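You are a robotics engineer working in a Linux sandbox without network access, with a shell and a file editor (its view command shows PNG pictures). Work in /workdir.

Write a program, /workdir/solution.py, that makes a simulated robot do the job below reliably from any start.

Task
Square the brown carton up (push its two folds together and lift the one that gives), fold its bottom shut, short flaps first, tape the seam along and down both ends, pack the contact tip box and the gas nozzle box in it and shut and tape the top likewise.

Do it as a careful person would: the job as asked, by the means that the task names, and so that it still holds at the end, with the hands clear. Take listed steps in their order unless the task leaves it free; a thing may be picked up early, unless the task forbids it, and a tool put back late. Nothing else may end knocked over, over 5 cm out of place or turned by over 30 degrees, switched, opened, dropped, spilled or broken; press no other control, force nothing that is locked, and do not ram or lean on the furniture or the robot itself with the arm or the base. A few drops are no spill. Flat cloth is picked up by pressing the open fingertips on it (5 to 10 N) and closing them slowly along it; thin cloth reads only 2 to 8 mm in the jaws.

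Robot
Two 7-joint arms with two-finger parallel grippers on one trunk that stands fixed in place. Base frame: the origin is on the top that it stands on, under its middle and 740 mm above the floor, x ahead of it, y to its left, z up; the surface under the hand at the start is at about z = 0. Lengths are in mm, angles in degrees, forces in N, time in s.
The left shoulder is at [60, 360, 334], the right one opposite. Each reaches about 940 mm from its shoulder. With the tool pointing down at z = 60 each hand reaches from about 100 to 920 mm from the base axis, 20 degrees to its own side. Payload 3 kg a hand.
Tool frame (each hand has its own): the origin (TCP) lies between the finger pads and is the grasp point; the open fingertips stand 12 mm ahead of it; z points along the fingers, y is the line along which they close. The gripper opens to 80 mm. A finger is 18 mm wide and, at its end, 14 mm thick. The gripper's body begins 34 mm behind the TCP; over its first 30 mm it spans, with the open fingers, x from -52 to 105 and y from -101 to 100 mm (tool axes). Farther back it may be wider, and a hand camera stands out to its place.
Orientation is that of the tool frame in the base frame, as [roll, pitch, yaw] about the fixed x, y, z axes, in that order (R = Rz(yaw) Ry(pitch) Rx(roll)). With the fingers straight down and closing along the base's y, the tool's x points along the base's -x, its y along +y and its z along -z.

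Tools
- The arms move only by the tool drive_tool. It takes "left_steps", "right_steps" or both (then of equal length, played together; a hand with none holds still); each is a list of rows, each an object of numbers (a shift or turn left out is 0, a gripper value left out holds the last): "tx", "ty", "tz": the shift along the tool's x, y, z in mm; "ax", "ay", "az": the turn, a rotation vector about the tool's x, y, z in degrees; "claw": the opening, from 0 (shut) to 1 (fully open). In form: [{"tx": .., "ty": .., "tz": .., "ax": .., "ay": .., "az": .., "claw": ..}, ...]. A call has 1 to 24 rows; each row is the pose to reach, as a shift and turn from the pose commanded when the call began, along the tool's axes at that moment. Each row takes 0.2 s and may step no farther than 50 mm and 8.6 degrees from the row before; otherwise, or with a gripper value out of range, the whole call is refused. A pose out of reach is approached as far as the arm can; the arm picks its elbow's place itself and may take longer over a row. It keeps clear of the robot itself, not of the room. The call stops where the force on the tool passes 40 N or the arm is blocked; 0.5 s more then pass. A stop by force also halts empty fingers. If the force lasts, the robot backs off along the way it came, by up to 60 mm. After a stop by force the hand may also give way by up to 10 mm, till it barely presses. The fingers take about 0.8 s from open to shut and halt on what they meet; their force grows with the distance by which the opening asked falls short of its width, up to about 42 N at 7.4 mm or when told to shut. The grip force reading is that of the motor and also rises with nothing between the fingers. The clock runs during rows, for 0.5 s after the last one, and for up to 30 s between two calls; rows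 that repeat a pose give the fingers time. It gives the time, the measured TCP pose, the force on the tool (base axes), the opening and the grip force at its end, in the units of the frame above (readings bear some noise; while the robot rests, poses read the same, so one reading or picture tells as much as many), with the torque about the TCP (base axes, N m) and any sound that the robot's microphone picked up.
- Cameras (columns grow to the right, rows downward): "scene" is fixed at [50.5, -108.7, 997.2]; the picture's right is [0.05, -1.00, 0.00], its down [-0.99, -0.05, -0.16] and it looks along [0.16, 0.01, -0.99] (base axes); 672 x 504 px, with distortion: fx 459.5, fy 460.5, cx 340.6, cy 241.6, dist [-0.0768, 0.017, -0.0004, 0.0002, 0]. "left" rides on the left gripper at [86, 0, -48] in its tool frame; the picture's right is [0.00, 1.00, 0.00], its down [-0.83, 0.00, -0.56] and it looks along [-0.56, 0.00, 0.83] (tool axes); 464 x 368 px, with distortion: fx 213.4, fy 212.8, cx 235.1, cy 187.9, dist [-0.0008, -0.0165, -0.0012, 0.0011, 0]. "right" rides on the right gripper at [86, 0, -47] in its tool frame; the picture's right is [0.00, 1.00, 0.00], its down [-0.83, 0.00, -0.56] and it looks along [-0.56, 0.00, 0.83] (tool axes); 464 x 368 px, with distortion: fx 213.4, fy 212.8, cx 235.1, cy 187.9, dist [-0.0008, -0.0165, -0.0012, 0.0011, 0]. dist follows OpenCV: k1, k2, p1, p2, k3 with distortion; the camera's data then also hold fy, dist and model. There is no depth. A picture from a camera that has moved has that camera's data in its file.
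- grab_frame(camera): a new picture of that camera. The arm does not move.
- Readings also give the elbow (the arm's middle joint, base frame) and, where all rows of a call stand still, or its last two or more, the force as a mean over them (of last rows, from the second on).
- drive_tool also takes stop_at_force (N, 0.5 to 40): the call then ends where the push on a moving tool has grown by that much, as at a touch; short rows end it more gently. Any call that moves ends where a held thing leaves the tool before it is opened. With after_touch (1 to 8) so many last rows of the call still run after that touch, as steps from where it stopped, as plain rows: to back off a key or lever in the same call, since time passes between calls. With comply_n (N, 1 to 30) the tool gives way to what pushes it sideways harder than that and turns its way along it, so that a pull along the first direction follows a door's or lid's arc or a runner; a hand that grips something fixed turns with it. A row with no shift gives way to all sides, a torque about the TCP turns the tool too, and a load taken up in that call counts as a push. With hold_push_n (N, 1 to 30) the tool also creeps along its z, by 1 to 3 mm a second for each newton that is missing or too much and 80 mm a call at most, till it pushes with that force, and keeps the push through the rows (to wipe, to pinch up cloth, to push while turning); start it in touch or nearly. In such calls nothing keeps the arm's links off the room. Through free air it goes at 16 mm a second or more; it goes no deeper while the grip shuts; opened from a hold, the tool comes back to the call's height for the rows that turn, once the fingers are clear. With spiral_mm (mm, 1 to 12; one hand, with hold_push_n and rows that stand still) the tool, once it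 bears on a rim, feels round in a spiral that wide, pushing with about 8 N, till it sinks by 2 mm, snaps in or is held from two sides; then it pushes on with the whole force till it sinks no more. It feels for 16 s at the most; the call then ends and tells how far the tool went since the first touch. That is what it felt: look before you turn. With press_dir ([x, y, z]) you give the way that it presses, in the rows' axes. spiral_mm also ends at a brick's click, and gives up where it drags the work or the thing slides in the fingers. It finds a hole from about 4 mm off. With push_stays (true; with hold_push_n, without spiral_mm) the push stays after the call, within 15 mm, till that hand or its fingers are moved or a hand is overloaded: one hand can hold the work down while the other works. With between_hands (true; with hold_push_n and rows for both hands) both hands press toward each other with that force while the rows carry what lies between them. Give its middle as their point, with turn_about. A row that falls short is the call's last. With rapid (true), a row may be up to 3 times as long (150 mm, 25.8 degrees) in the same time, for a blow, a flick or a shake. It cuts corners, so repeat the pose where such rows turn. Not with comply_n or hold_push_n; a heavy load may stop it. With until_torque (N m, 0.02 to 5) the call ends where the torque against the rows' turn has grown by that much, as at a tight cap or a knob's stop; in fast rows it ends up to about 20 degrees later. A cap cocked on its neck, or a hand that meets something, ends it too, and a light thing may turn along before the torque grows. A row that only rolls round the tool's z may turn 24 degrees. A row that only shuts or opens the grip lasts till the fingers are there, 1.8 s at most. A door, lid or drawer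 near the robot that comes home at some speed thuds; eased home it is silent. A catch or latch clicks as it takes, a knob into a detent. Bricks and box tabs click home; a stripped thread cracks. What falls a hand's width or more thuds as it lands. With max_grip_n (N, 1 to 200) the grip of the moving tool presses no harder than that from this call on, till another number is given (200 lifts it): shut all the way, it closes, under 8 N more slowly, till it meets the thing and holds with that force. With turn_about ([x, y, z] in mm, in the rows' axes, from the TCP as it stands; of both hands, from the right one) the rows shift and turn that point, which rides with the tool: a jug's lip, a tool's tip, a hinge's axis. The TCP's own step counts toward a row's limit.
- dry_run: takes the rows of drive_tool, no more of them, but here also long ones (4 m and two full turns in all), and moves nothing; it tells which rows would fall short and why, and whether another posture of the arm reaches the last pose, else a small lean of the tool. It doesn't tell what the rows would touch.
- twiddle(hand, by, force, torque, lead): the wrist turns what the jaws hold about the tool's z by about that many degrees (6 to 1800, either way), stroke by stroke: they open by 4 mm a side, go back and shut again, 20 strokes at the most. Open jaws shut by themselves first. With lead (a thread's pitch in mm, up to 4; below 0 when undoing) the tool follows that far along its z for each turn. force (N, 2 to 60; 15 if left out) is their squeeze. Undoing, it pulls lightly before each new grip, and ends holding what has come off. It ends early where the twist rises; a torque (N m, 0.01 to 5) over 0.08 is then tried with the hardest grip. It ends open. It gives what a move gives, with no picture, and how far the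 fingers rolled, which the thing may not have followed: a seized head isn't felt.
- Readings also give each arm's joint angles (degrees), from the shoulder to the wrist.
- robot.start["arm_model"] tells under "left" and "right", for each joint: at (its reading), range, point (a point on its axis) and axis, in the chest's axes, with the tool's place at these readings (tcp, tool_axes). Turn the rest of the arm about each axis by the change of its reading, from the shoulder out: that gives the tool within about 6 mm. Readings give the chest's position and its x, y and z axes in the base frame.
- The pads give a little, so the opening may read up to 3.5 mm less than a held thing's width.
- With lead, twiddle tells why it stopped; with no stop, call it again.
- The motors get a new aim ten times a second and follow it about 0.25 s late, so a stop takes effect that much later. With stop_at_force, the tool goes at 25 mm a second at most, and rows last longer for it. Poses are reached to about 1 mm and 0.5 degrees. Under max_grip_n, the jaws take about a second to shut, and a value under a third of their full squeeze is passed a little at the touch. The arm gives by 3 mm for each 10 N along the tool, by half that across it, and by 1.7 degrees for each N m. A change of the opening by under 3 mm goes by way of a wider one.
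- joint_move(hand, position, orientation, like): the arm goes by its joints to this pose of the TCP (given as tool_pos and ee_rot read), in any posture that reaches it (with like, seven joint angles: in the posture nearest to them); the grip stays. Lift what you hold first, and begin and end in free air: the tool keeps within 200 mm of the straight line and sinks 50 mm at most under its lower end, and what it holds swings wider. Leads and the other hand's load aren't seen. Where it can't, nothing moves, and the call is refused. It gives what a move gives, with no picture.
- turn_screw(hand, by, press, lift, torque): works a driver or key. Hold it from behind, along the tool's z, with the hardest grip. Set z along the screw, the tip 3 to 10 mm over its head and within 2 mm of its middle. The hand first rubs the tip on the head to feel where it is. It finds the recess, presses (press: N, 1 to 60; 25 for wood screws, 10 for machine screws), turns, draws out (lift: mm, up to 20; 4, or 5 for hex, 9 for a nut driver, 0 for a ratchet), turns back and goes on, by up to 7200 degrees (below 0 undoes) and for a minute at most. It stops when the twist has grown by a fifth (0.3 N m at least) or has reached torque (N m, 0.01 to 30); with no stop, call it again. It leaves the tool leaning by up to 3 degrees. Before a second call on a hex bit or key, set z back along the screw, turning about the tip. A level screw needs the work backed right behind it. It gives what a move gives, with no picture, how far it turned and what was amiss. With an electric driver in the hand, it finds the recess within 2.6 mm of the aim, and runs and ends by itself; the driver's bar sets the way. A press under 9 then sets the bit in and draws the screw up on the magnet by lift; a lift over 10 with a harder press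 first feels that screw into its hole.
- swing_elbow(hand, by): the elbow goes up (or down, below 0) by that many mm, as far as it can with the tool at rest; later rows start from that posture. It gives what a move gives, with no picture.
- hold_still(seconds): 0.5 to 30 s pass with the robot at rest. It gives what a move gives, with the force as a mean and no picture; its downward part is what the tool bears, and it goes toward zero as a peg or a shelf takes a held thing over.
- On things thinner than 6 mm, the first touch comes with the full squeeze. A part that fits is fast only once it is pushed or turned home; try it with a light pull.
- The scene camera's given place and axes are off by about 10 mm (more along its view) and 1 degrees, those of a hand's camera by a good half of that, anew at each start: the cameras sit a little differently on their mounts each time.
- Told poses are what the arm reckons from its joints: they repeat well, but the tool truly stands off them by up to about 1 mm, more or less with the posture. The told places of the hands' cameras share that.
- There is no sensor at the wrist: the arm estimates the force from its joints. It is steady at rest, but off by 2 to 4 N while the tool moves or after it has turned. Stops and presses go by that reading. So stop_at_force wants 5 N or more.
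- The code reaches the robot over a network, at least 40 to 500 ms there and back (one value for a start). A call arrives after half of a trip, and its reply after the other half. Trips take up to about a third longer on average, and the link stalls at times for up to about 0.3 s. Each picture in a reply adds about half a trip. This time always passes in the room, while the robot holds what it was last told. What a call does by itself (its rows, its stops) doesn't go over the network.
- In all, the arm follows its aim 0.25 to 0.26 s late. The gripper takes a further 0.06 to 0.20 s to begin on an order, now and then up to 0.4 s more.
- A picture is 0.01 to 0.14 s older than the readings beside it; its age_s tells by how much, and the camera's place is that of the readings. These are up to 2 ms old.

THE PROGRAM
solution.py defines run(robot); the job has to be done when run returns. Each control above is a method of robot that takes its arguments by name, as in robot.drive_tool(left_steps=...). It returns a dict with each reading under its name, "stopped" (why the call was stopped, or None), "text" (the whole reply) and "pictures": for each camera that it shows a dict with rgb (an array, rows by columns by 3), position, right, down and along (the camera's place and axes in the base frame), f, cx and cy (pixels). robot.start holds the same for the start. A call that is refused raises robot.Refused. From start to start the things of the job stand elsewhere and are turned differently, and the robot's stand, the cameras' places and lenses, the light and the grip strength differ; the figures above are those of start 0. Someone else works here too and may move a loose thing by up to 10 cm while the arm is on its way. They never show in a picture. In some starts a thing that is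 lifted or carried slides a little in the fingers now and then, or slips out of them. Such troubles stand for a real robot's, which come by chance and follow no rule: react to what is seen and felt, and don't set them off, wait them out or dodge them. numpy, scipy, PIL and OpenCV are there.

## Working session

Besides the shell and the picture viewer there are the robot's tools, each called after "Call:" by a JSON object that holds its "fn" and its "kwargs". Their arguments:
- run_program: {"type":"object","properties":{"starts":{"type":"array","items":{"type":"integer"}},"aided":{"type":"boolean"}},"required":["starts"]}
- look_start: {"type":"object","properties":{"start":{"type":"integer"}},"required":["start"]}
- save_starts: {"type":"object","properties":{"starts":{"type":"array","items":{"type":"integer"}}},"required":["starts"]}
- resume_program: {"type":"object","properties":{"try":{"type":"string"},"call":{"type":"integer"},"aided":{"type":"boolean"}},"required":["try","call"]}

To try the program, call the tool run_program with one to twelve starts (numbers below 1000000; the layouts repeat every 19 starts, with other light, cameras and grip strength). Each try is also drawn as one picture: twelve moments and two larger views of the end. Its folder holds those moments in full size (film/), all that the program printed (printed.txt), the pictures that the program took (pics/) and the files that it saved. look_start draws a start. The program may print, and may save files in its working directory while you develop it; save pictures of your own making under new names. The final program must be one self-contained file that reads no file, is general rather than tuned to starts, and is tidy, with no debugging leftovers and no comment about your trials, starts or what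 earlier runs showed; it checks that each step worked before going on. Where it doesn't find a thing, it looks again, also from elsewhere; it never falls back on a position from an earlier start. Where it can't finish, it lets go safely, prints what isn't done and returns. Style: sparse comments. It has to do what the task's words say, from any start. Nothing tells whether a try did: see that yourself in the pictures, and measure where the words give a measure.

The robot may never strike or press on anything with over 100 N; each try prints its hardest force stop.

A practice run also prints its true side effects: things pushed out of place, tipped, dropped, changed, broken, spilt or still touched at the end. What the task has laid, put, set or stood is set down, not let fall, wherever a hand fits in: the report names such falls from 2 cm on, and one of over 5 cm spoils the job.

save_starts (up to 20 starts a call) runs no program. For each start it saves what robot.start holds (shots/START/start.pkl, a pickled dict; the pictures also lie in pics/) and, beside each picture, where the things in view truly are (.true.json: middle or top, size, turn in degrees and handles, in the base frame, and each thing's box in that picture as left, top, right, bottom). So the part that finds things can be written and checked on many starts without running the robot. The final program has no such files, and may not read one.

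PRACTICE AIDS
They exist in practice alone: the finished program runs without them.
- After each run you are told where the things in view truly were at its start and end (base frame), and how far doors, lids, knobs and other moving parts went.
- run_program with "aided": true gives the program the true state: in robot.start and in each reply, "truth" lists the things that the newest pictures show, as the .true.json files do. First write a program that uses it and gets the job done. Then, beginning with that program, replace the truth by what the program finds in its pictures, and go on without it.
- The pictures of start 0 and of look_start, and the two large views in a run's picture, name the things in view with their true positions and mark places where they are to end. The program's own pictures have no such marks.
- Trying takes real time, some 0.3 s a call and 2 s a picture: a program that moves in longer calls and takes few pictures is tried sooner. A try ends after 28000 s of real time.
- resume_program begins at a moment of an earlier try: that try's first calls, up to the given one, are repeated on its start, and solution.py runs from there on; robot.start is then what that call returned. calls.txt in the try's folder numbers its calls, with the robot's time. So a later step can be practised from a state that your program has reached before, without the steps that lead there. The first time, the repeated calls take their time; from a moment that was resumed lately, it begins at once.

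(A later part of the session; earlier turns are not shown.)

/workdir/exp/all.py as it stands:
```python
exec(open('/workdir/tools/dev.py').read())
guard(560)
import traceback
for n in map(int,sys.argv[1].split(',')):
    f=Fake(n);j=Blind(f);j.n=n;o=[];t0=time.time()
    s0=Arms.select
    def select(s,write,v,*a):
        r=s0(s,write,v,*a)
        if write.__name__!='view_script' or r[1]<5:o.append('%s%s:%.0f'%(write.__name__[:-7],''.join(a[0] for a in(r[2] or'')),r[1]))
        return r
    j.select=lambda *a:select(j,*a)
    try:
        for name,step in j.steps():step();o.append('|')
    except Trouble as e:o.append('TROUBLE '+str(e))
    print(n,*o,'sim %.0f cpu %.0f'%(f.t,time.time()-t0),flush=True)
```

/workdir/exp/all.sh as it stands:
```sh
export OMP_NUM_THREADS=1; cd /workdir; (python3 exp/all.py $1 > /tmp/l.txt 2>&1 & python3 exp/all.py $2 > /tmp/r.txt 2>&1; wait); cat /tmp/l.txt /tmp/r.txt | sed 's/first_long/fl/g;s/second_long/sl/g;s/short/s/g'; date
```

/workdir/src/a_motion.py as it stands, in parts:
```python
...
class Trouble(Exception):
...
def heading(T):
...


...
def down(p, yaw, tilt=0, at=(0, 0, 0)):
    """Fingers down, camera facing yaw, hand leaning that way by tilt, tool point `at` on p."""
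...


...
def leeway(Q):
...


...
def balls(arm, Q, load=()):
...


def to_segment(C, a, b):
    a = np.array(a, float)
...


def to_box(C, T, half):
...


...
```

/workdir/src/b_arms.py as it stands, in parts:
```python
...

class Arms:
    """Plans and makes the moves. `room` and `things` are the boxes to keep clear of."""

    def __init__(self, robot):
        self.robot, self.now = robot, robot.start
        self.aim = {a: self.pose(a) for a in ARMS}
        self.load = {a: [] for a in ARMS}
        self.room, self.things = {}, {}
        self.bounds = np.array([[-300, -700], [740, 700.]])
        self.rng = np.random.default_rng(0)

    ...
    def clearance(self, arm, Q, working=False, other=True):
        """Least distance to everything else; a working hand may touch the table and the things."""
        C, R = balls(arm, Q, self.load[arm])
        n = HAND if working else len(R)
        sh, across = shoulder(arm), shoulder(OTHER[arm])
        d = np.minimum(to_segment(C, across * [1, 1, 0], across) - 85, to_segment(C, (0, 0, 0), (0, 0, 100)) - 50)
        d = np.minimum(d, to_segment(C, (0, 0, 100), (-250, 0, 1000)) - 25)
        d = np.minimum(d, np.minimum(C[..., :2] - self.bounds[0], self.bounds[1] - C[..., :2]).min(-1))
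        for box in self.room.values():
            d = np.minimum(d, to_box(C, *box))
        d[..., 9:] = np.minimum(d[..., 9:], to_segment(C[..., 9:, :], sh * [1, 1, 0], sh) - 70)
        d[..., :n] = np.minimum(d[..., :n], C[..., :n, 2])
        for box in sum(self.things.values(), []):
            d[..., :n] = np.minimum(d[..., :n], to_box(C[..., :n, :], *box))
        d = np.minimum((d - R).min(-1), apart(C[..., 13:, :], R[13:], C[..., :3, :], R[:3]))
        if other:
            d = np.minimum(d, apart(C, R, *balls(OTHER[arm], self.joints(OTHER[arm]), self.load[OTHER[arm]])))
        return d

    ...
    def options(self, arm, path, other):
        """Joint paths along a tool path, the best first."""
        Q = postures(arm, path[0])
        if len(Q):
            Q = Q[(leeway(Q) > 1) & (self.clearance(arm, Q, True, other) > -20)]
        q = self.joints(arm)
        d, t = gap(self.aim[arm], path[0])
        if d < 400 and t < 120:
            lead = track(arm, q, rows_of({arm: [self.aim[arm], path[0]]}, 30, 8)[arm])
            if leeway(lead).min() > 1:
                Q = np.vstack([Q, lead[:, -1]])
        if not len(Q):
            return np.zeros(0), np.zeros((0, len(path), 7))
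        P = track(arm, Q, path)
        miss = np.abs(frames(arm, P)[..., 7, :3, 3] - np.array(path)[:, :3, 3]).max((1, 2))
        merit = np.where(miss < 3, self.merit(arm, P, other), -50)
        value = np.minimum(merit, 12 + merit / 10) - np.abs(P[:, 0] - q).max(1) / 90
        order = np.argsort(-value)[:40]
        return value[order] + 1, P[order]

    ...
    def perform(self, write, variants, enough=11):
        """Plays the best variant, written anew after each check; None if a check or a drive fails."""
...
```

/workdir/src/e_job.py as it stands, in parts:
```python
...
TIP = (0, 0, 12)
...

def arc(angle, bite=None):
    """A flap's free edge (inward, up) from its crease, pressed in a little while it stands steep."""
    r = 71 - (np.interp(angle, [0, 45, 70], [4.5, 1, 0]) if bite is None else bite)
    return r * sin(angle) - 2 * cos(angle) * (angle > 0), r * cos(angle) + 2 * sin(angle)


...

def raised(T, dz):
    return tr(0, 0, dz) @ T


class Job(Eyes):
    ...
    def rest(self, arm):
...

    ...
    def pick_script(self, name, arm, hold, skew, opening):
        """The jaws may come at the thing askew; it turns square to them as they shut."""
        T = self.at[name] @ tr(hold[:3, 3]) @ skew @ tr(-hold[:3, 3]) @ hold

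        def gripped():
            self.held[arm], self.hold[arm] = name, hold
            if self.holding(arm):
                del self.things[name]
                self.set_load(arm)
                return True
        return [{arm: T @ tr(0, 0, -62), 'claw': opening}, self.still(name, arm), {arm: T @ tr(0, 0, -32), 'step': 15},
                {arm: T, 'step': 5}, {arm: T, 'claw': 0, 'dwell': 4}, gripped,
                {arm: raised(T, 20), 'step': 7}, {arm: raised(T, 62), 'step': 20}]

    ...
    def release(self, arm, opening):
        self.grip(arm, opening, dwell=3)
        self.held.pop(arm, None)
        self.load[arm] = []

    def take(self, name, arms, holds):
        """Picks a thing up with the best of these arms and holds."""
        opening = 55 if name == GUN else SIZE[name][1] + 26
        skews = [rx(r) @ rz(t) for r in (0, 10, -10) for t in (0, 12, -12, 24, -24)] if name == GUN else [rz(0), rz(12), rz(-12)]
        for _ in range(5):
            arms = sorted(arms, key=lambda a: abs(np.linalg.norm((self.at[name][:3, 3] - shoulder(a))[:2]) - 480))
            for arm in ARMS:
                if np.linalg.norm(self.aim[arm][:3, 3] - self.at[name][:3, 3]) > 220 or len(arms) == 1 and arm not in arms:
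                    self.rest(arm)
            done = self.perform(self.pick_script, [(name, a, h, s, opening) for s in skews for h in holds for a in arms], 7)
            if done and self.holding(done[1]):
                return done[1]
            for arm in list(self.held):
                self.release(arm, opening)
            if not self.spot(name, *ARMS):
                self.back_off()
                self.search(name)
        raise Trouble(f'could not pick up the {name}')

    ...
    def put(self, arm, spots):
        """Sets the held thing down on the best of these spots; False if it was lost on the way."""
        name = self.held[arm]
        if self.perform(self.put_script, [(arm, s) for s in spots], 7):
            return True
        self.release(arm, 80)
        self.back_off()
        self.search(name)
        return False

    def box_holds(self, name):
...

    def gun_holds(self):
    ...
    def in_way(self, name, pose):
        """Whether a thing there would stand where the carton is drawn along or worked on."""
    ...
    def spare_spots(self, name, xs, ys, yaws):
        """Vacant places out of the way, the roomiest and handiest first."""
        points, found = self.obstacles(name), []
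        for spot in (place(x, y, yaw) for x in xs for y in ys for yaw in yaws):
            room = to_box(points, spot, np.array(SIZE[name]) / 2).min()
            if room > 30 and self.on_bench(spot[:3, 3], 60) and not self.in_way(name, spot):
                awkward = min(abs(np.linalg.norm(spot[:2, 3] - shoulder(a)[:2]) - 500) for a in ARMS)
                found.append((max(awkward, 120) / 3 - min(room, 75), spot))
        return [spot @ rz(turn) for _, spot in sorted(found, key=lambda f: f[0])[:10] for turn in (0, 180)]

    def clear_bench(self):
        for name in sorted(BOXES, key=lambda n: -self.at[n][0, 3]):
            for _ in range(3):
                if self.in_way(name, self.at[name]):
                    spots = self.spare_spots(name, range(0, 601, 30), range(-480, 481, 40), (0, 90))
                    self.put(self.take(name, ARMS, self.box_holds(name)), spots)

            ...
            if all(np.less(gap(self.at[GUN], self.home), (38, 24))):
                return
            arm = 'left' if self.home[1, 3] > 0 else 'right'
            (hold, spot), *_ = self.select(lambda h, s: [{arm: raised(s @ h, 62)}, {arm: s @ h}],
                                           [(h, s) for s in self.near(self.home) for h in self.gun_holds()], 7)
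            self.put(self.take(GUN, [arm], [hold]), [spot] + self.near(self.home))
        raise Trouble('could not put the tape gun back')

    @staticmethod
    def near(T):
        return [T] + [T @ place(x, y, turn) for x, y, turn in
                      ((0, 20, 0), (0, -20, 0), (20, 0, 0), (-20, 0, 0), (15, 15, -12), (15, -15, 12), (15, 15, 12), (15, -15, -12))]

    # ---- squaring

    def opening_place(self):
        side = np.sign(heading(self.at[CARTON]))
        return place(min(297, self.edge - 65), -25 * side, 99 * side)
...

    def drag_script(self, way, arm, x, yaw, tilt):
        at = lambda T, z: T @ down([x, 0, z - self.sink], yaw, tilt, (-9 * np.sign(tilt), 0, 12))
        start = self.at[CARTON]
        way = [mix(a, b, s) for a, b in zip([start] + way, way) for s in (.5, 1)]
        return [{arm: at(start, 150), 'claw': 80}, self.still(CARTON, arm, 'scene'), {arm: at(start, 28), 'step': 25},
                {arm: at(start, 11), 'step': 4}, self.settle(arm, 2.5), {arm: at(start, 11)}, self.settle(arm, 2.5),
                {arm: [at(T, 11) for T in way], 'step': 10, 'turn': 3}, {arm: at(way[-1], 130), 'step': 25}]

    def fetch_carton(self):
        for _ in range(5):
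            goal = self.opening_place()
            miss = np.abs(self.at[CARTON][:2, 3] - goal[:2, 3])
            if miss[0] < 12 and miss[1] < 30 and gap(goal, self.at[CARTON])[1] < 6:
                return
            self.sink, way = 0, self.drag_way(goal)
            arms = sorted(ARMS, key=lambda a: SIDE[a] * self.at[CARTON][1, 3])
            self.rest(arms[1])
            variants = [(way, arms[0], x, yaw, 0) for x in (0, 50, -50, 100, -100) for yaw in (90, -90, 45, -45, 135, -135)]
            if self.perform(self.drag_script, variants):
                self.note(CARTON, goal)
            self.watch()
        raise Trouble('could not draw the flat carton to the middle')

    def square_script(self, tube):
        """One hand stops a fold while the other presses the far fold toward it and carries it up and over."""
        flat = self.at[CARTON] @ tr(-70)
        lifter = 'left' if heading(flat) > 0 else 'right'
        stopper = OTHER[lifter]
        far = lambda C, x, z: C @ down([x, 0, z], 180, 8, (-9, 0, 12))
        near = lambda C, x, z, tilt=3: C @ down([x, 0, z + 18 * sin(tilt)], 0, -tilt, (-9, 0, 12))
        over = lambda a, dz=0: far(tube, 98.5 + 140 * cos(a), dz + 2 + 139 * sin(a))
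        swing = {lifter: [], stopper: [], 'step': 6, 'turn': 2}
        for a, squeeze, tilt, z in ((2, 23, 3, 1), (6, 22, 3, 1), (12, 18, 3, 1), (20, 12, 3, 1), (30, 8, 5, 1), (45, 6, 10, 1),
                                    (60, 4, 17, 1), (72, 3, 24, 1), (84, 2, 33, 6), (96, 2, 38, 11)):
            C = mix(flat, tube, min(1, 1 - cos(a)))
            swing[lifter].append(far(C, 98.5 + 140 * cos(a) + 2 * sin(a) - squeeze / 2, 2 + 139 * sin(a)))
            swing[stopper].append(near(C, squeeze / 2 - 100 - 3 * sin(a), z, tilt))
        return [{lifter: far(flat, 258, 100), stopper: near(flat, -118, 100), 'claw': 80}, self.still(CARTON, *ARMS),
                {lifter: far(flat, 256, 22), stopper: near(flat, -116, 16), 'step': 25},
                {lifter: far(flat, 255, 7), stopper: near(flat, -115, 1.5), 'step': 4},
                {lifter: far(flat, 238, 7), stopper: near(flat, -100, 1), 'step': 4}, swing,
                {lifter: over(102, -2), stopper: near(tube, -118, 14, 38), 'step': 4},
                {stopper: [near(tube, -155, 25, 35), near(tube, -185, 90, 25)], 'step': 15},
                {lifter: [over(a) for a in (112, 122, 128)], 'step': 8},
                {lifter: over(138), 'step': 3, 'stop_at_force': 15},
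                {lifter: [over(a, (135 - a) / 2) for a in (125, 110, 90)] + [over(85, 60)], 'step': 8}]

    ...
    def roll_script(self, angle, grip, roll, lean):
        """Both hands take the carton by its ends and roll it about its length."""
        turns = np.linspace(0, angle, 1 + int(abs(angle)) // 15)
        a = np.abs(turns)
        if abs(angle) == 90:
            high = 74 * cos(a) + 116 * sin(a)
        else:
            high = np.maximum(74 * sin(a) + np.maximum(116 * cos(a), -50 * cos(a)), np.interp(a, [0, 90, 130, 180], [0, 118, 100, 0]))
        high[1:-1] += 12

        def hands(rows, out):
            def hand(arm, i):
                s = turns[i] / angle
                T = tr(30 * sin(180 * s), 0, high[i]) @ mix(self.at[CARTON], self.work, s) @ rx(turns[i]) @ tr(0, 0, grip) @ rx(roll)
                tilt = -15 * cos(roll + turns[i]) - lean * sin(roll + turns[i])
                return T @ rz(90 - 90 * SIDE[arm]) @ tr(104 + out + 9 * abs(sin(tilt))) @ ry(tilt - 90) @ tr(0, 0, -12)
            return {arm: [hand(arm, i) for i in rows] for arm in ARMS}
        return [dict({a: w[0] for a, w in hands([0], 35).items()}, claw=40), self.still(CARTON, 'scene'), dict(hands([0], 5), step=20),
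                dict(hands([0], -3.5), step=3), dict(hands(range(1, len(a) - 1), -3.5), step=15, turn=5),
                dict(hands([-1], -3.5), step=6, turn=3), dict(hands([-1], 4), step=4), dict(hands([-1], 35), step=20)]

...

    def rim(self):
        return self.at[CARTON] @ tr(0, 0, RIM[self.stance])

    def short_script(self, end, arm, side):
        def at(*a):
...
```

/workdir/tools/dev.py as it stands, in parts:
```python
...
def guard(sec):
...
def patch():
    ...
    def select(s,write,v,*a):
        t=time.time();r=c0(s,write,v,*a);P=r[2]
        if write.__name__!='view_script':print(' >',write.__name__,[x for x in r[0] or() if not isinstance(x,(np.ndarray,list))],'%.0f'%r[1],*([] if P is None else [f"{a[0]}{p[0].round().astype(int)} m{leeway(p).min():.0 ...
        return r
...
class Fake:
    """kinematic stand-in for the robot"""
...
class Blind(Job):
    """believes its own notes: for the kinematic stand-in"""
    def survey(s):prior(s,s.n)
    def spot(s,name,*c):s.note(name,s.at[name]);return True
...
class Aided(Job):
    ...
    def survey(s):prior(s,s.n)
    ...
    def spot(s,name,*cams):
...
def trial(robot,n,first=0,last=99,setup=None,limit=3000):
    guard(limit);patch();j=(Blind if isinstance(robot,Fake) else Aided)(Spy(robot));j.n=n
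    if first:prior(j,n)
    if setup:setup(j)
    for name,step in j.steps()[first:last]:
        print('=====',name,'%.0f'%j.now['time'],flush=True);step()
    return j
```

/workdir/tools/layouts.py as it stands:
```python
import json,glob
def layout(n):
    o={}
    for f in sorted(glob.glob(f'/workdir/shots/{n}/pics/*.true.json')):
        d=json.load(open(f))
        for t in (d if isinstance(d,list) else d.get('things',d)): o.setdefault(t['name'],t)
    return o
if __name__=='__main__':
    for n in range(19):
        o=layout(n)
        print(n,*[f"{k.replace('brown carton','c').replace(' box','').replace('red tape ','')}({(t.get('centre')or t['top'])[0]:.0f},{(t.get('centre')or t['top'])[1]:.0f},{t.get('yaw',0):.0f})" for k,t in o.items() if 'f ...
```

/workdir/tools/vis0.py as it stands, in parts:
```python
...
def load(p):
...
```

View /workdir/v/a.png

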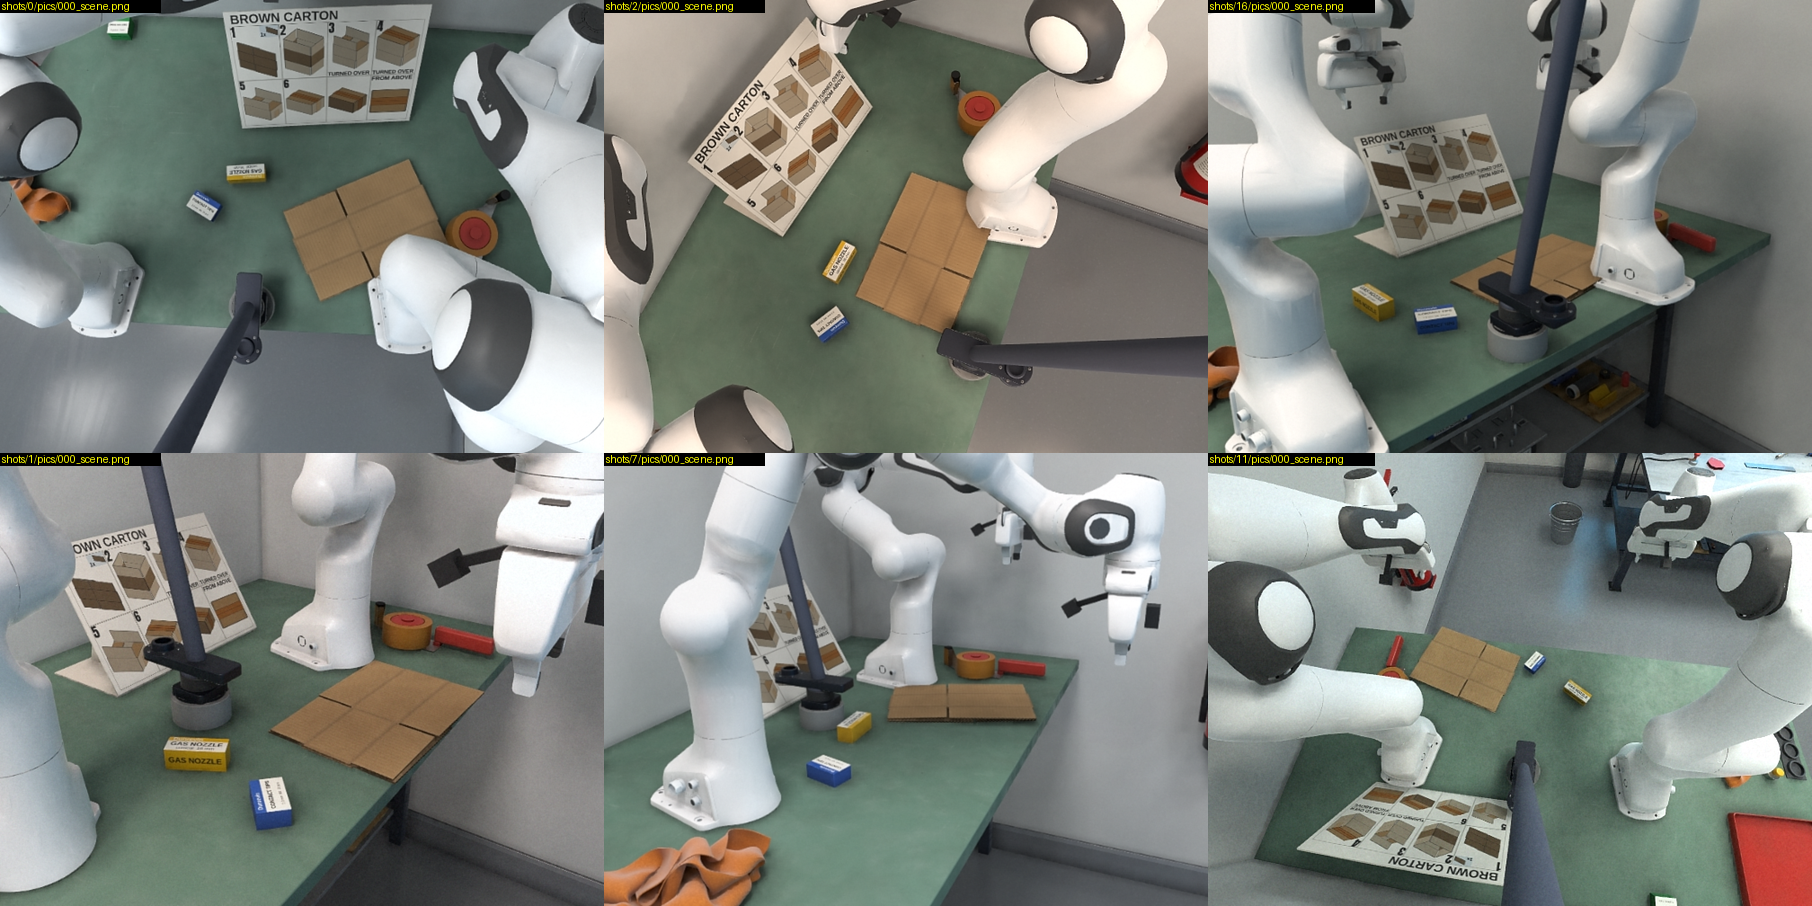

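```bash
cd /workdir; python3 - <<'E'
import re
p='src/b_arms.py';s=open(p).read()
s=s.replace("""        d = np.minimum(to_segment(C, across * [1, 1, 0], across) - 85, to_segment(C, (0, 0, 0), (0, 0, 100)) - 50)
        d = np.minimum(d, to_segment(C, (0, 0, 100), (-250, 0, 1000)) - 25)
""","""        d = np.minimum(to_segment(C, across * [1, 1, 0], across) - 108, np.linalg.norm(C - across, axis=-1) - 135)
        for a, b, radius in POLE:
            d = np.minimum(d, to_segment(C, a, b) - radius)
""")
s=s.replace("class Arms:","POLE = (((0, 0, 0), (0, 0, 60), 58), ((-100, 0, 98), (50, 0, 98), 38), ((0, 0, 100), (-170, 0, 1000), 35))\n\n\nclass Arms:")
open(p,'w').write(s)
p='src/e_job.py';s=open(p).read()
old=s[s.index("    def clear_bench(self):"):s.index("    @staticmethod\n    def near")]
new='''    def shift(self, name, arms, holds, spots):
        """Moves a thing to one of the spots, with an arm and a hold that suit both ends of the way."""
        def worth(arm, hold, poses):
            return self.select(lambda T: [{arm: raised(T, 62)}, {arm: T}], [(T @ hold,) for T in poses], 7)[1]
        for arm in ARMS:
            self.rest(arm)
        found = []
        for hold, arm in ((h, a) for h in holds for a in arms):
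            pick = worth(arm, hold, [self.at[name] @ about(hold, skew) for skew in SKEWS[name == GUN]])
            found.append((min(pick, worth(arm, hold, spots)) if pick > 0 else pick, arm, hold))
            if found[-1][0] > 7:
                break
        _, arm, hold = max(found, key=lambda f: f[0])
        return self.put(self.take(name, [arm], [hold] + holds), spots)

    def clear_bench(self):
        for name in sorted(BOXES, key=lambda n: -self.at[n][0, 3]):
            for _ in range(3):
                if self.in_way(name, self.at[name]):
                    spots = self.spare_spots(name, range(95, 601, 25), range(-480, 481, 40), (0, 90))
                    self.shift(name, ARMS, self.box_holds(name), spots)

    def pass_gun(self):
        """Brings a tape gun that lies on the right to where the left hand can take it."""
        for _ in range(3):
            if self.at[GUN][1, 3] > 0:
                return
            spots = self.spare_spots(GUN, range(400, 601, 30), range(240, 441, 40), (90, 70, 110))
            self.shift(GUN, ['right'], self.gun_holds(), spots)
        raise Trouble('could not bring the tape gun over')

    def return_gun(self):
        for _ in range(3):
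            self.spot(GUN, *ARMS)
            if all(np.less(gap(self.at[GUN], self.home), (38, 24))):
                return
            self.shift(GUN, ['left' if self.home[1, 3] > 0 else 'right'], self.gun_holds(), self.near(self.home))
        raise Trouble('could not put the tape gun back')

'''
s=s.replace(old,new)
s=s.replace("""        T = self.at[name] @ tr(hold[:3, 3]) @ skew @ tr(-hold[:3, 3]) @ hold
""","""        T = self.at[name] @ about(hold, skew) @ hold
""")
s=s.replace("""        skews = [rx(r) @ rz(t) for r in (0, 10, -10) for t in (0, 12, -12, 24, -24)] if name == GUN else [rz(0), rz(12), rz(-12)]
""","")
s=s.replace("[(name, a, h, s, opening) for s in skews for h in holds for a in arms]","[(name, a, h, s, opening) for h in holds for s in SKEWS[name == GUN] for a in arms]")
s=s.replace("def raised(T, dz):","""def about(T, turn):
    return tr(T[:3, 3]) @ turn @ tr(-T[:3, 3])


def raised(T, dz):""")
s=s.replace("\n\ndef arc(","SKEWS = [rz(t) for t in (0, 12, -12)], [rx(r) @ rz(t) for r in (0, 10, -10) for t in (0, 12, -12, 24, -24)]\n\n\ndef arc(",1)
open(p,'w').write(s)
p='tools/dev.py';s=open(p).read()
s=s.replace("if write.__name__!='view_script':print","if write.__name__ not in('view_script','<lambda>'):print")
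s+='''
def why(j,arm,P):
    """which ball and row has the least clearance"""
    c=j.clearance(arm,P,True,False);i=c.argmin();C,R=balls(arm,P[i],j.load[arm]);o=[]
    for n,b in list(j.room.items())+[(n,b) for n,bs in j.things.items() for b in bs]:
        d=to_box(C,*b)-R
        if n in j.things:d=d[:HAND]
        o.append((round(d.min()),n,int(d.argmin())))
    o.append((round((C[:HAND,2]-R[:HAND]).min()),'table',0))
    return f'{arm} row {i}/{len(P)} c{c.min():.0f} leeway {leeway(P).min():.0f} {sorted(o)[:2]}'
'''
open(p,'w').write(s)
p='exp/all.py';s=open(p).read()
s=s.replace("if write.__name__!='view_script' or r[1]<5:","if write.__name__=='<lambda>':return r\n        if r[1]<3 and r[2]:o.append(str([why(s,a,P) for a,P in r[2].items()]))\n        if write.__name__!='view_script' or r[1]<5:")
open(p,'w').write(s)
E
bash exp/all.sh 0,2,6,10 7,15,1,4
```

```text
0 | pickr:8 putr:10 | pickr:15 putr:14 pickl:10 putl:4 | ["left row 1/26 c-1 leeway 8 [(226, 'brown carton', 17), (239, 'table', 0)]"] dragl:-1 TROUBLE the arms cannot follow the planned move sim 96 cpu 3
2 | pickr:13 putr:13 | pickl:16 putl:14 pickl:14 putl:15 | dragl:11 squarelr:7 | ["left row 17/18 c47 leeway 16 [(47, 'gas nozzle box', 15), (60, 'table', 0)]", "right row 14/18 c-15 leeway 12 [(-15, 'brown carton', 17), (60, 'table', 0)]"] rolllr:-8 TROUBLE the arms cannot follow the planned move sim 160 cpu 6
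6 | pickr:7 putr:13 | pickl:15 putl:15 ["left row 4/8 c10 leeway 2 [(83, 'contact tip box', 17), (100, 'table', 0)]"] pickl:1 putl:15 | dragl:12 squarelr:7 | ["left row 17/18 c47 leeway 16 [(47, 'gas nozzle box', 15), (60, 'table', 0)]", "right row 14/18 c-15 leeway 12 [(-15, 'brown carton', 17), (57, 'leaflet', 19)]"] rolllr:-8 TROUBLE the arms cannot follow the planned move sim 171 cpu 7
10 | | pickl:15 putl:8 pickl:16 putl:9 | dragr:15 squarelr:7 | rolllr:10 | sr:11 sr:12 fllr:15 slr:14 | pickl:13 tapelr:10 putl:13 | rolllr:10 | pickl:9 packl:14 pickr:10 packr:15 | sr:11 sr:12 fllr:14 slr:14 | pickl:13 tapelr:12 putl:13 | | sim 698 cpu 25
7 | | pickr:8 putr:9 ["right row 4/8 c5 leeway 3 [(56, 'contact tip box', 17), (76, 'gas nozzle box', 17)]"] pickr:2 putr:15 | dragr:14 squarelr:7 | rolllr:10 | sr:11 sr:12 fllr:15 slr:14 | pickl:13 tapelr:10 putl:13 | rolllr:10 | pickr:11 packr:15 pickr:13 packr:15 | sr:11 sr:12 fllr:13 slr:14 | pickl:13 tapelr:12 putl:13 | | sim 726 cpu 28
15 | | pickl:16 putl:9 pickl:14 putl:13 | dragr:14 squarelr:7 | rolllr:12 | sr:11 sr:12 fllr:15 slr:14 | pickl:13 tapelr:10 putl:12 | rolllr:10 | pickl:9 packl:14 pickr:9 packr:15 | sr:10 sr:12 fllr:13 slr:14 | pickl:13 tapelr:12 putl:12 | | sim 716 cpu 26
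1 | | pickl:15 ["left row 0/7 c15 leeway 4 [(81, 'leaflet', 12), (182, 'table', 0)]"] putl:-2 TROUBLE the arms cannot follow the planned move sim 17 cpu 1
4 | | pickl:15 putl:9 | dragr:12 squarelr:6 | rolllr:9 | sr:11 sr:12 fllr:15 slr:14 | pickl:8 ["left row 1/69 c87 leeway 33 [(160, 'brown carton', 17), (179, 'leaflet', 0)]", "right row 33/69 c-2 leeway 10 [(121, 'leaflet', 19), (150, 'brown carton', 17)]"] tapelr:-1 putl:6 | rolllr:5 | pickr:9 packr:15 pickl:10 packl:11 | sr:11 sr:12 fllr:10 slr:14 | pickl:9 ["left row 0/68 c52 leeway 32 [(160, 'brown carton', 17), (180, 'leaflet', 0)]", "right row 32/68 c3 leeway 15 [(113, 'leaflet', 19), (150, 'brown carton', 17)]"] tapelr:2 putl:7 | | sim 724 cpu 32
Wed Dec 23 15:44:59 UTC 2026
```

```bash
cd /workdir; python3 - <<'E'
p='src/b_arms.py';s=open(p).read()
s=s.replace("""        for box in sum(self.things.values(), []):
            d[..., :n] = np.minimum(d[..., :n], to_box(C[..., :n, :], *box))
""","""        for name, boxes in self.things.items():
            m = WRIST if working and name == self.target else len(R)
            for box in boxes:
                d[..., :m] = np.minimum(d[..., :m], to_box(C[..., :m, :], *box) + 20 * (np.arange(m) >= n))
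""")
s=s.replace("self.room, self.things = {}, {}","self.room, self.things, self.target = {}, {}, None")
s=s.replace("a working hand may touch the table and the things.","a working hand may touch the table and its target.")
open(p,'w').write(s)
p='src/e_job.py';s=open(p).read()
s=s.replace("""        T = self.at[name] @ about(hold, skew) @ hold
""","""        T, self.target = self.at[name] @ about(hold, skew) @ hold, name
""")
s=s.replace("""        self.held.pop(arm, None)
""","""        self.held.pop(arm, None)
""")
s=s.replace("""        for arm in ARMS:
            self.rest(arm)
        found = []
""","""        for arm in ARMS:
            self.rest(arm)
        found, self.target = [], name
""")
s=s.replace("""    def drag_script(self, way, arm, x, yaw, tilt):
        at = lambda T, z: T @ down([x, 0, z - self.sink], yaw, tilt, (-9 * np.sign(tilt), 0, 12))
        start = self.at[CARTON]
""","""    def drag_script(self, way, arm, x, y, yaw):
        at = lambda T, z: T @ down([x, y, z - self.sink], yaw, 0, TIP)
        start, self.target = self.at[CARTON], CARTON
""")
s=s.replace("""[(way, arms[0], x, yaw, 0) for x in (0, 50, -50, 100, -100) for yaw in (90, -90, 45, -45, 135, -135)]""",
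"""[(way, arms[0], x, y, yaw) for y in (0, 40, -40) for x in (0, 50, -50, 100, -100) for yaw in (90, -90, 45, -45, 135, -135)]""")
s=s.replace("""        flat = self.at[CARTON] @ tr(-70)
""","""        flat, self.target = self.at[CARTON] @ tr(-70), CARTON
""")
s=s.replace("""        turns = np.linspace(0, angle, 1 + int(abs(angle)) // 15)
""","""        turns, self.target = np.linspace(0, angle, 1 + int(abs(angle)) // 15), CARTON
""")
s=s.replace("""    def rim(self):
""","""    def rim(self):
        self.target = CARTON
""")
s=s.replace("sorted(found, key=lambda f: f[0])[:10] for turn in (0, 180)]","sorted(found, key=lambda f: f[0])[:14] for turn in (0, 180)]")
open(p,'w').write(s)
E
cat > /tmp/a.py <<'E'
exec(open('/workdir/tools/dev.py').read())
f=Fake(1);j=Blind(f);j.n=1;j.survey()
for a in ARMS:j.rest(a)
name=BOXES[0];j.target=name
sp=j.spare_spots(name, range(95, 601, 25), range(-480, 481, 40), (0, 90))
H=j.box_holds(name)
def w(arm,T):return j.select(lambda T: [{arm: raised(T, 62)}, {arm: T}], [(T,)], 7)[1]
for S in [j.at[name]]+sp[::2]:print(S[:2,3],heading(S),*[np.array([w(a,S@h) for h in H]).round() for a in ARMS])
E
python3 /tmp/a.py;  bash exp/all.sh 0,2,6 8,16,1
```

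```text
[ 249. -139.] 136.0 [15. 16. 15. 16. 15. 15. 14. 16.  9. 16.] [ 9. 10.  7.  9.  9.  8. 12. 10. 10. 13.]
[ 95. 160.] 89.99999999999999 [  7.   7.  -1. -10.   5.   2. -99.  -6. -99. -10.] [  5.  -7. -99.   2.   9. -99. -99.  -6. -99. -11.]
[ 95. 120.] 89.99999999999999 [ -2.   4.   3.  -3.  -5.   7. -99. -11. -99. -16.] [ -1.  10.  -0.  -4.  -4.   5. -99. -12. -99. -17.]
[ 95. 160.] 0.0 [  7.   7.  12.   7.   8.  13.   2. -15.   7. -99.] [ -3.  -3.  -0.  -4. -11.  -1.   7. -99.  11. -99.]
[ 95. 200.] 0.0 [-50. -50.  -0.  -6.  -6.  -1.   4.  -7.   2. -99.] [-99. -99. -99. -99. -99. -99.  -9. -99.  -3. -99.]
[ 95. 200.] 89.99999999999999 [-50. -50. -99.   2.   8. -99. -99.   6. -99.  -1.] [-99. -99. -99. -99.  -2. -99. -99.   1. -99.  -2.]
[ 95. 120.] 0.0 [ -2.  -2.   4.  -7.  -6.   3.   5. -99.  11. -16.] [ -2.  -1.   5.  -6. -99.   3.  14. -99.  11. -99.]
[95. 80.] 89.99999999999999 [ -6.  -2.  -6.  -9.  -8.   4.   1. -99. -99. -99.] [ -5.  -2.  -6. -10.  -7.   4. -99. -99. -99. -99.]
[120. 200.] 89.99999999999999 [-16. -16. -99.   5.   8. -99. -99.   7. -99.   7.] [ -9. -99. -99. -99.   3. -99. -99.   6. -99.   6.]
[95. 80.] 0.0 [-12. -12.  -3. -19. -18.  -5.   8. -99.  11. -99.] [-12. -11.  -3. -19. -99.  -5.   8. -99.  11. -99.]
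[ 270. -480.] 0.0 [-99 -99 -99 -99 -99 -99 -99 -99 -99 -99] [13. 13.  7.  9. 11.  4. 14.  3. 15.  1.]
[ 270. -480.] 89.99999999999999 [-99. -99. -99. -99. -99. -99.   8. -99.   4. -99.] [13. 13. 13.  5.  7. 13. 13. 11. 13. 14.]
[ 270. -440.] 0.0 [-99 -99 -99 -99 -99 -99 -99 -99 -99 -99] [ 12.  12.   4.   6.   7.   4.  14. -99.  15. -99.]
[ 270. -440.] 89.99999999999999 [-99. -99.   6. -99. -99.   7.   1. -99.  -0. -99.] [11. 12. 13.  8.  9. 12. 13.  6.  7. 14.]
[ 245. -480.] 0.0 [-99 -99 -99 -99 -99 -99 -99 -99 -99 -99] [11. 12.  2.  7.  8.  5. 13.  1. 14.  0.]
0 | pickr:8 putr:10 | pickr:15 putr:14 pickl:10 putl:4 | dragl:13 squarelr:7 | rolllr:15 | sr:13 sr:16 fllr:15 slr:15 | pickl:16 tapelr:10 putl:16 | rolllr:9 | pickr:9 packr:15 pickr:15 packr:15 | sr:14 sr:15 fllr:13 slr:14 | pickl:16 tapelr:8 putl:16 | pickr:14 putr:7 | sim 786 cpu 34
2 | pickr:13 putr:13 | pickl:16 putl:14 pickl:14 putl:15 | dragl:11 squarelr:7 | rolllr:15 | sr:13 sr:16 fllr:15 slr:15 | pickl:16 tapelr:10 putl:16 | rolllr:10 | pickl:13 packl:15 pickl:15 packl:13 | sr:14 sr:15 fllr:13 slr:14 | pickl:16 tapelr:12 putl:16 | pickr:14 putr:12 | sim 786 cpu 32
6 | pickr:7 putr:13 | pickl:15 putl:15 ["left row 4/8 c10 leeway 2 [(83, 'contact tip box', 17), (100, 'table', 0)]"] pickl:1 putl:10 | dragl:11 squarelr:7 | rolllr:15 | sr:13 sr:16 fllr:15 slr:15 | pickl:16 tapelr:10 putl:16 | rolllr:10 | pickr:13 packr:15 pickl:15 packl:13 | sr:14 sr:15 fllr:13 slr:14 | pickl:16 ["left row 54/68 c2 leeway 33 [(2, 'leaflet', 12), (136, 'brown carton', 11)]", "right row 22/68 c22 leeway 15 [(111, 'brown carton', 17), (239, 'table', 0)]"] tapelr:1 putl:15 | pickr:14 putr:8 | sim 808 cpu 32
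8 | pickr:7 putr:10 | pickr:15 putr:14 pickl:11 putl:14 | dragl:8 squarelr:7 | rolllr:15 | sr:13 sr:16 fllr:15 slr:15 | pickl:16 tapelr:10 putl:16 | rolllr:10 | pickr:14 packr:15 pickl:13 packl:13 | sr:14 sr:15 fllr:13 slr:14 | pickl:16 tapelr:12 putl:15 | pickr:12 putr:11 | sim 795 cpu 34
16 | pickr:11 putr:13 | pickl:11 putl:14 pickl:9 putl:11 | dragl:12 squarelr:7 | rolllr:15 | sr:13 sr:16 fllr:15 slr:15 | pickl:16 tapelr:10 putl:16 | rolllr:10 | pickl:11 packl:14 pickl:15 packl:13 | sr:14 sr:15 fllr:13 slr:14 | pickl:16 tapelr:9 putl:16 | pickr:14 putr:11 | sim 805 cpu 34
1 | | pickl:15 ["left row 0/7 c15 leeway 4 [(81, 'leaflet', 12), (182, 'table', 0)]"] putl:-2 TROUBLE the arms cannot follow the planned move sim 17 cpu 1
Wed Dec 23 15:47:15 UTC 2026
```

```bash
cd /workdir; python3 - <<'E'
p='src/b_arms.py';s=open(p).read()
s=s.replace("- np.abs(P[:, 0] - q).max(1) / 90\n","- np.abs(P[:, 0] - q).max(1) / 90 * np.clip(merit / 12, 0, 1)\n")
open(p,'w').write(s)
p='src/e_job.py';s=open(p).read()
s=s.replace("if found[-1][0] > 7:","if found[-1][0] > 9:").replace("[(T @ hold,) for T in poses], 7)[1]","[(T @ hold,) for T in poses], 9)[1]")
s=s.replace("if self.perform(self.put_script, [(arm, s) for s in spots], 7):","if self.perform(self.put_script, [(arm, s) for s in spots], 9):")
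open(p,'w').write(s)
p='tools/dev.py';s=open(p).read()
s=s.replace("""    guard(limit);patch();""","""    if n is None:n=int(os.getcwd().split('start')[-1])
    print('WALL',time.strftime('%X'))
    guard(limit);patch();""")
s=s.replace("""print('=====',name,'%.0f'%j.now['time'],flush=True);step()""","""print('=====',name,'%.0f'%j.now['time'],time.strftime('%X'),flush=True);step()""")
open(p,'w').write(s)
E
cat > solution.py <<'E'
exec(open('/workdir/tools/dev.py').read())
def run(robot):
    trial(robot,None,limit=2000)
E
bash exp/all.sh 1,3 7,5
```

```text
1 | | pickr:9 putr:9 | dragr:15 squarelr:7 | rolllr:9 | sr:12 sr:16 fllr:15 slr:15 | pickl:8 ["left row 1/69 c87 leeway 33 [(160, 'brown carton', 17), (179, 'leaflet', 0)]", "right row 33/69 c-2 leeway 10 [(121, 'leaflet', 19), (150, 'brown carton', 17)]"] tapelr:0 putl:7 | rolllr:6 | pickr:10 packr:15 pickr:4 packr:15 | sr:14 sr:14 fllr:10 slr:14 | pickl:10 ["left row 0/68 c52 leeway 32 [(160, 'brown carton', 17), (180, 'leaflet', 0)]", "right row 32/68 c3 leeway 15 [(113, 'leaflet', 19), (150, 'brown carton', 17)]"] tapelr:3 putl:8 | pickl:8 putl:8 | sim 773 cpu 39
3 | | pickr:10 putr:9 pickr:8 putr:11 | dragr:14 squarelr:7 | rolllr:12 | sr:12 sr:16 fllr:15 slr:15 | pickl:13 tapelr:10 putl:13 | rolllr:10 | pickr:9 packr:15 pickr:10 packr:15 | sr:14 sr:15 fllr:13 slr:14 | pickl:13 tapelr:12 putl:13 | | sim 724 cpu 30
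7 | | pickr:9 putr:12 pickr:3 putr:15 | dragr:14 squarelr:7 | rolllr:11 | sr:12 sr:16 fllr:15 slr:15 | pickl:13 tapelr:10 putl:13 | rolllr:10 | pickr:11 packr:14 pickr:13 packr:15 | sr:14 sr:15 fllr:13 slr:14 | pickl:13 tapelr:12 putl:13 | | sim 722 cpu 31
5 | | pickl:15 putl:14 pickl:14 putl:9 | dragr:14 squarelr:7 | rolllr:12 | sr:12 sr:16 fllr:15 slr:15 | pickl:14 tapelr:10 putl:13 | rolllr:10 | pickl:13 packl:15 pickr:10 packr:15 | sr:14 sr:15 fllr:13 slr:14 | pickl:14 tapelr:12 putl:13 | | sim 703 cpu 28
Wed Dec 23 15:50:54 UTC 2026
```

Call:
{"fn": "run_program", "kwargs": {"starts": [7,2], "aided": true}}

```text
start 7: the program crashed; ended at 25 s after 27 calls; force stops 0; side effects: none; picture: runs/037_start7/film.png
truly, at the start (base frame, mm): contact tip box middle [154.0, -220.0, 14.0], turned 167.0 degrees; brown carton inside top [196.0, 168.0, 74.0], turned 21.0 degrees; gas nozzle box middle [101.0, -29.0, 18.0], turned -88.0 degrees; red tape gun middle [246.0, 475.0, 29.0], turned 180.0 degrees; brown carton back top flap middle [283.0, 331.0, 11.0], turned to 0.0 degrees (shut 90.0, open 0.0); brown carton back wall middle [312.0, 255.0, 11.0], turned to 178.0 degrees (shut 90.0, open 0.0); brown carton front top flap middle [152.0, 280.0, 2.0], turned to 0.0 degrees (shut 90.0, open 0.0); brown carton right bottom flap middle [368.0, 194.0, 4.0], turned to -0.0 degrees (shut 90.0, open 0.0); brown carton left top flap middle [126.0, 266.0, 8.0], turned to 0.0 degrees (shut 90.0, open 0.0); brown carton back bottom flap middle [342.0, 180.0, 11.0], turned to 0.0 degrees (shut 90.0, open 0.0); brown carton left wall middle [154.0, 194.0, 8.0], turned to 2.0 degrees (shut 90.0, open 0.0)
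truly, at the end (base frame, mm): contact tip box middle [154.0, -220.0, 14.0], turned 167.0 degrees; gas nozzle box middle [101.0, -29.0, 18.0], turned -88.0 degrees; brown carton left bottom flap middle [182.0, 121.0, 8.0], turned to 0.0 degrees (shut 90.0, open 0.0); brown carton front bottom flap middle [211.0, 129.0, 2.0], turned to 0.0 degrees (shut 90.0, open 0.0); orange spatter blanket middle [155.0, -589.0, 23.0], its own corners [[173.0, -600.0, 1.0], [203.0, -456.0, 27.0], [159.0, -579.0, 67.0], [81.0, -745.0, 6.0]], 24% lying open; brown carton left wall middle [154.0, 194.0, 8.0], turned to 2.0 degrees (shut 90.0, open 0.0); brown carton back bottom flap middle [342.0, 180.0, 11.0], turned to 0.0 degrees (shut 90.0, open 0.0)
truly, parts that move: brown carton back top flap turns from 90 (shut) to 0 (open) degrees: 0 at the start, 0 to 0 on the way, 0 at the end; brown carton back wall turns from 90 (shut) to 0 (open) degrees: 178 at the start, 178 to 178 on the way, 178 at the end; brown carton front top flap turns from 90 (shut) to 0 (open) degrees: 0 at the start, 0 to 0 on the way, 0 at the end; brown carton right bottom flap turns from 90 (shut) to 0 (open) degrees: -0 at the start, -0 to -0 on the way, -0 at the end; brown carton left top flap turns from 90 (shut) to 0 (open) degrees: 0 at the start, 0 to 0 on the way, 0 at the end; brown carton back bottom flap turns from 90 (shut) to 0 (open) degrees: 0 at the start, 0 to 0 on the way, 0 at the end; brown carton left wall turns from 90 (shut) to 0 (open) degrees: 2 at the start, 2 to 2 on the way, 2 at the end; brown carton left bottom flap turns from 90 (shut) to 0 (open) degrees: 0 at the start, 0 to 0 on the way, 0 at the end
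21. -98.] it found no way there; nothing moved
21 FAIL r p[ 162 -220   51] lag[0. 0. 0.] 0.0d F[ 0 -1  2] w71 q[ -9  27  59 160 142 -19 -92] 
21 swing want[-25.  23.  69. 161. 154. -21. -98.] r p[ 162 -220   51] lag[0. 0. 0.] 0.0d F[ 0 -1  2] w71 q[ -9  27  59 160 142 -19 -92] 
REFUSED joint_move right [-25.  23.  69. 161. 154. -21. -98.] it found no way there; nothing moved
23 FAIL r p[ 162 -220   51] lag[0. 0. 0.] 0.0d F[ 0 -2  2] w71 q[ -9  27  59 160 142 -19 -92] 
23 swing want[-25.  23.  69. 161. 154. -21. -98.] r p[ 162 -220   51] lag[0. 0. 0.] 0.0d F[ 0 -2  2] w71 q[ -9  27  59 160 142 -19 -92] 
REFUSED joint_move right [-25.  23.  69. 161. 154. -21. -98.] it found no way there; nothing moved
24 FAIL r p[ 162 -220   51] lag[0. 0. 0.] 0.0d F[ 0 -1  2] w71 q[ -9  27  59 160 142 -19 -92] 
24 swing want[-25.  23.  69. 161. 154. -21. -98.] r p[ 162 -220   51] lag[0. 0. 0.] 0.0d F[ 0 -1  2] w71 q[ -9  27  59 160 142 -19 -92] 
REFUSED joint_move right [-25.  23.  69. 161. 154. -21. -98.] it found no way there; nothing moved
25 FAIL r p[ 162 -220   51] lag[0. 0. 0.] 0.0d F[ 0 -1  2] w71 q[ -9  27  59 160 142 -19 -92] 
25 swing want[-25.  23.  69. 161. 154. -21. -98.] r p[ 162 -220   51] lag[0. 0. 0.] 0.0d F[ 0 -1  2] w71 q[ -9  27  59 160 142 -19 -92] 
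Traceback (most recent call last):
  File "solution.py", line 3, in run
    trial(robot,None,limit=2000)
    ~~~~~^^^^^^^^^^^^^^^^^^^^^^^
  File "<string>", line 186, in trial
  File "/workdir/src/e_job.py", line 183, in clear_bench
    self.shift(name, ARMS, self.box_holds(name), spots)
    ~~~~~~~~~~^^^^^^^^^^^^^^^^^^^^^^^^^^^^^^^^^^^^^^^^^
  File "/workdir/src/e_job.py", line 176, in shift
    return self.put(self.take(name, [arm], [hold] + holds), spots)
                    ~~~~~~~~~^^^^^^^^^^^^^^^^^^^^^^^^^^^^^
  File "/workdir/src/e_job.py", line 98, in take
    done = self.perform(self.pick_script, [(name, a, h, s, opening) for h in holds for s in SKEWS[name == GUN] for a in arms], 7)
  File "/workdir/src/b_arms.py", line 222, in perform
    self.enter({a: P[0] for a, P in plan.items()})
    ~~~~~~~~~~^^^^^^^^^^^^^^^^^^^^^^^^^^^^^^^^^^^^
  File "/workdir/src/b_arms.py", line 194, in enter
    raise Trouble(f'no free way for the {arm} arm')
<run_path>.Trouble: no free way for the right arm

start 2: the program crashed; ended at 168 s after 108 calls; force stops 0; side effects: none; picture: runs/037_start2/film.png
truly, at the start (base frame, mm): contact tip box middle [312.0, 47.0, 14.0], turned 60.0 degrees; brown carton inside top [130.0, -124.0, 74.0], turned -92.0 degrees; gas nozzle box middle [349.0, -90.0, 18.0], turned -96.0 degrees; leaflet middle [572.0, -322.0, 128.0], turned -98.0 degrees; drive roller box middle [695.0, 300.0, 16.0], turned -90.0 degrees; red tape gun middle [134.0, -580.0, 29.0], turned -11.0 degrees; brown carton back top flap middle [246.0, -268.0, 11.0], turned to 0.0 degrees (shut 90.0, open 0.0)
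truly, at the end (base frame, mm): brown carton middle [346.0, 84.0, 2.0], turned -101.0 degrees; contact tip box middle [485.0, 4.0, 14.0], turned -10.0 degrees; brown carton inside top [307.0, 92.0, 74.0], turned -101.0 degrees; brown carton left wall middle [352.0, 114.0, 8.0], turned to 2.0 degrees (shut 90.0, open 0.0); brown carton left bottom flap middle [275.0, 128.0, 8.0], turned to 0.0 degrees (shut 90.0, open 0.0); brown carton front bottom flap middle [266.0, 99.0, 2.0], turned to 0.1 degrees (shut 90.0, open 0.0); brown carton left top flap middle [428.0, 100.0, 8.0], turned to 0.0 degrees (shut 90.0, open 0.0); brown carton front top flap middle [426.0, 69.0, 2.0], turned to 0.0 degrees (shut 90.0, open 0.0); red tape gun middle [520.0, 239.0, 29.0], turned 90.0 degrees; brown carton back wall middle [320.0, -53.0, 11.0], turned to 178.0 degrees (shut 90.0, open 0.0); brown carton back bottom flap middle [240.0, -38.0, 10.0], turned to 0.5 degrees (shut 90.0, open 0.0); orange spatter blanket middle [245.0, 489.0, 23.0], its own corners [[226.0, 500.0, 1.0], [197.0, 356.0, 27.0], [240.0, 479.0, 67.0], [319.0, 645.0, 6.0]], 24% lying open; brown carton back top flap middle [400.0, -68.0, 11.0], turned to 0.0 degrees (shut 90.0, open 0.0); leaflet middle [572.0, -322.0, 128.0], turned -98.0 degrees; brown carton right top flap middle [391.0, -97.0, 4.0], turned to -0.0 degrees (shut 90.0, open 0.0); drive roller box middle [695.0, 300.0, 16.0], turned -90.0 degrees
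truly, parts that move: brown carton back top flap turns from 90 (shut) to 0 (open) degrees: 0 at the start, 0 to 0 on the way, 0 at the end; brown carton back wall turns from 90 (shut) to 0 (open) degrees: 178 at the start, 178 to 178 on the way, 178 at the end; brown carton back bottom flap turns from 90 (shut) to 0 (open) degrees: 0 at the start, 0 to 0.5 on the way, 0.5 at the end; brown carton front top flap turns from 90 (shut) to 0 (open) degrees: 0 at the start, 0 to 0 on the way, 0 at the end; brown carton left top flap turns from 90 (shut) to 0 (open) degrees: 0 at the start, 0 to 0 on the way, 0 at the end; brown carton left wall turns from 90 (shut) to 0 (open) degrees: 2 at the start, 2 to 2 on the way, 2 at the end; brown carton front bottom flap turns from 90 (shut) to 0 (open) degrees: 0 at the start, 0 to 0.1 on the way, 0.1 at the end; brown carton left bottom flap turns from 90 (shut) to 0 (open) degrees: 0 at the start, 0 to 0 on the way, 0 at the end
23 107 170 -49  25 -42] 
REFUSED joint_move left [-87.  51.  91. 166. -76.  50. -26.] it found no way there; nothing moved
157 l p[332 218 113] lag[0.2 0.5 0.3] 0.3d F[4 2 1] w80 q[-96  23 107 170 -50  25 -42] 
157 swing want[-87.  51.  91. 166. -76.  50. -26.] l p[332 218 113] lag[0.2 0.5 0.3] 0.3d F[4 2 1] w80 q[-96  23 107 170 -50  25 -42] 
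REFUSED joint_move left [-87.  51.  91. 166. -76.  50. -26.] it found no way there; nothing moved
162 l p[331 218 113] lag[0.  0.5 0.7] 0.3d F[4 2 0] w80 q[-96  23 107 170 -50  25 -42] 
162 swing want[-87.  51.  91. 166. -76.  50. -26.] l p[331 218 113] lag[0.  0.5 0.7] 0.3d F[4 2 0] w80 q[-96  23 107 170 -50  25 -42] 
REFUSED joint_move left [-87.  51.  91. 166. -76.  50. -26.] it found no way there; nothing moved
164 l p[331 218 112] lag[-0.4  0.6 -0.2] 0.3d F[4 3 1] w80 q[-96  23 107 170 -50  25 -42] 
164 swing want[-87.  51.  91. 166. -76.  50. -26.] l p[331 218 112] lag[-0.4  0.6 -0.2] 0.3d F[4 3 1] w80 q[-96  23 107 170 -50  25 -42] 
REFUSED joint_move left [-87.  51.  91. 166. -76.  50. -26.] it found no way there; nothing moved
166 l p[331 218 113] lag[-0.3  0.4  0.1] 0.3d F[3 2 2] w80 q[-96  23 107 170 -50  25 -41] 
166 swing want[-87.  51.  91. 166. -76.  50. -26.] l p[331 218 113] lag[-0.3  0.4  0.1] 0.3d F[3 2 2] w80 q[-96  23 107 170 -50  25 -41] 
REFUSED joint_move left [-87.  51.  91. 166. -76.  50. -26.] it found no way there; nothing moved
167 l p[332 217 112] lag[ 0.6 -0.1 -0.1] 0.2d F[3 2 2] w80 q[-95  23 106 170 -50  25 -41] 
167 swing want[-87.  51.  91. 166. -76.  50. -26.] l p[332 217 112] lag[ 0.6 -0.1 -0.1] 0.2d F[3 2 2] w80 q[-95  23 106 170 -50  25 -41] 
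Traceback (most recent call last):
  File "solution.py", line 3, in run
    trial(robot,None,limit=2000)
    ~~~~~^^^^^^^^^^^^^^^^^^^^^^^
  File "<string>", line 186, in trial
  File "/workdir/src/e_job.py", line 279, in square
    done = self.perform(self.square_script, [(place(x, y * side, 90 * side),) for y in (45, 25)])
  File "/workdir/src/b_arms.py", line 222, in perform
    self.enter({a: P[0] for a, P in plan.items()})
    ~~~~~~~~~~^^^^^^^^^^^^^^^^^^^^^^^^^^^^^^^^^^^^
  File "/workdir/src/b_arms.py", line 194, in enter
    raise Trouble(f'no free way for the {arm} arm')
<run_path>.Trouble: no free way for the left arm
```

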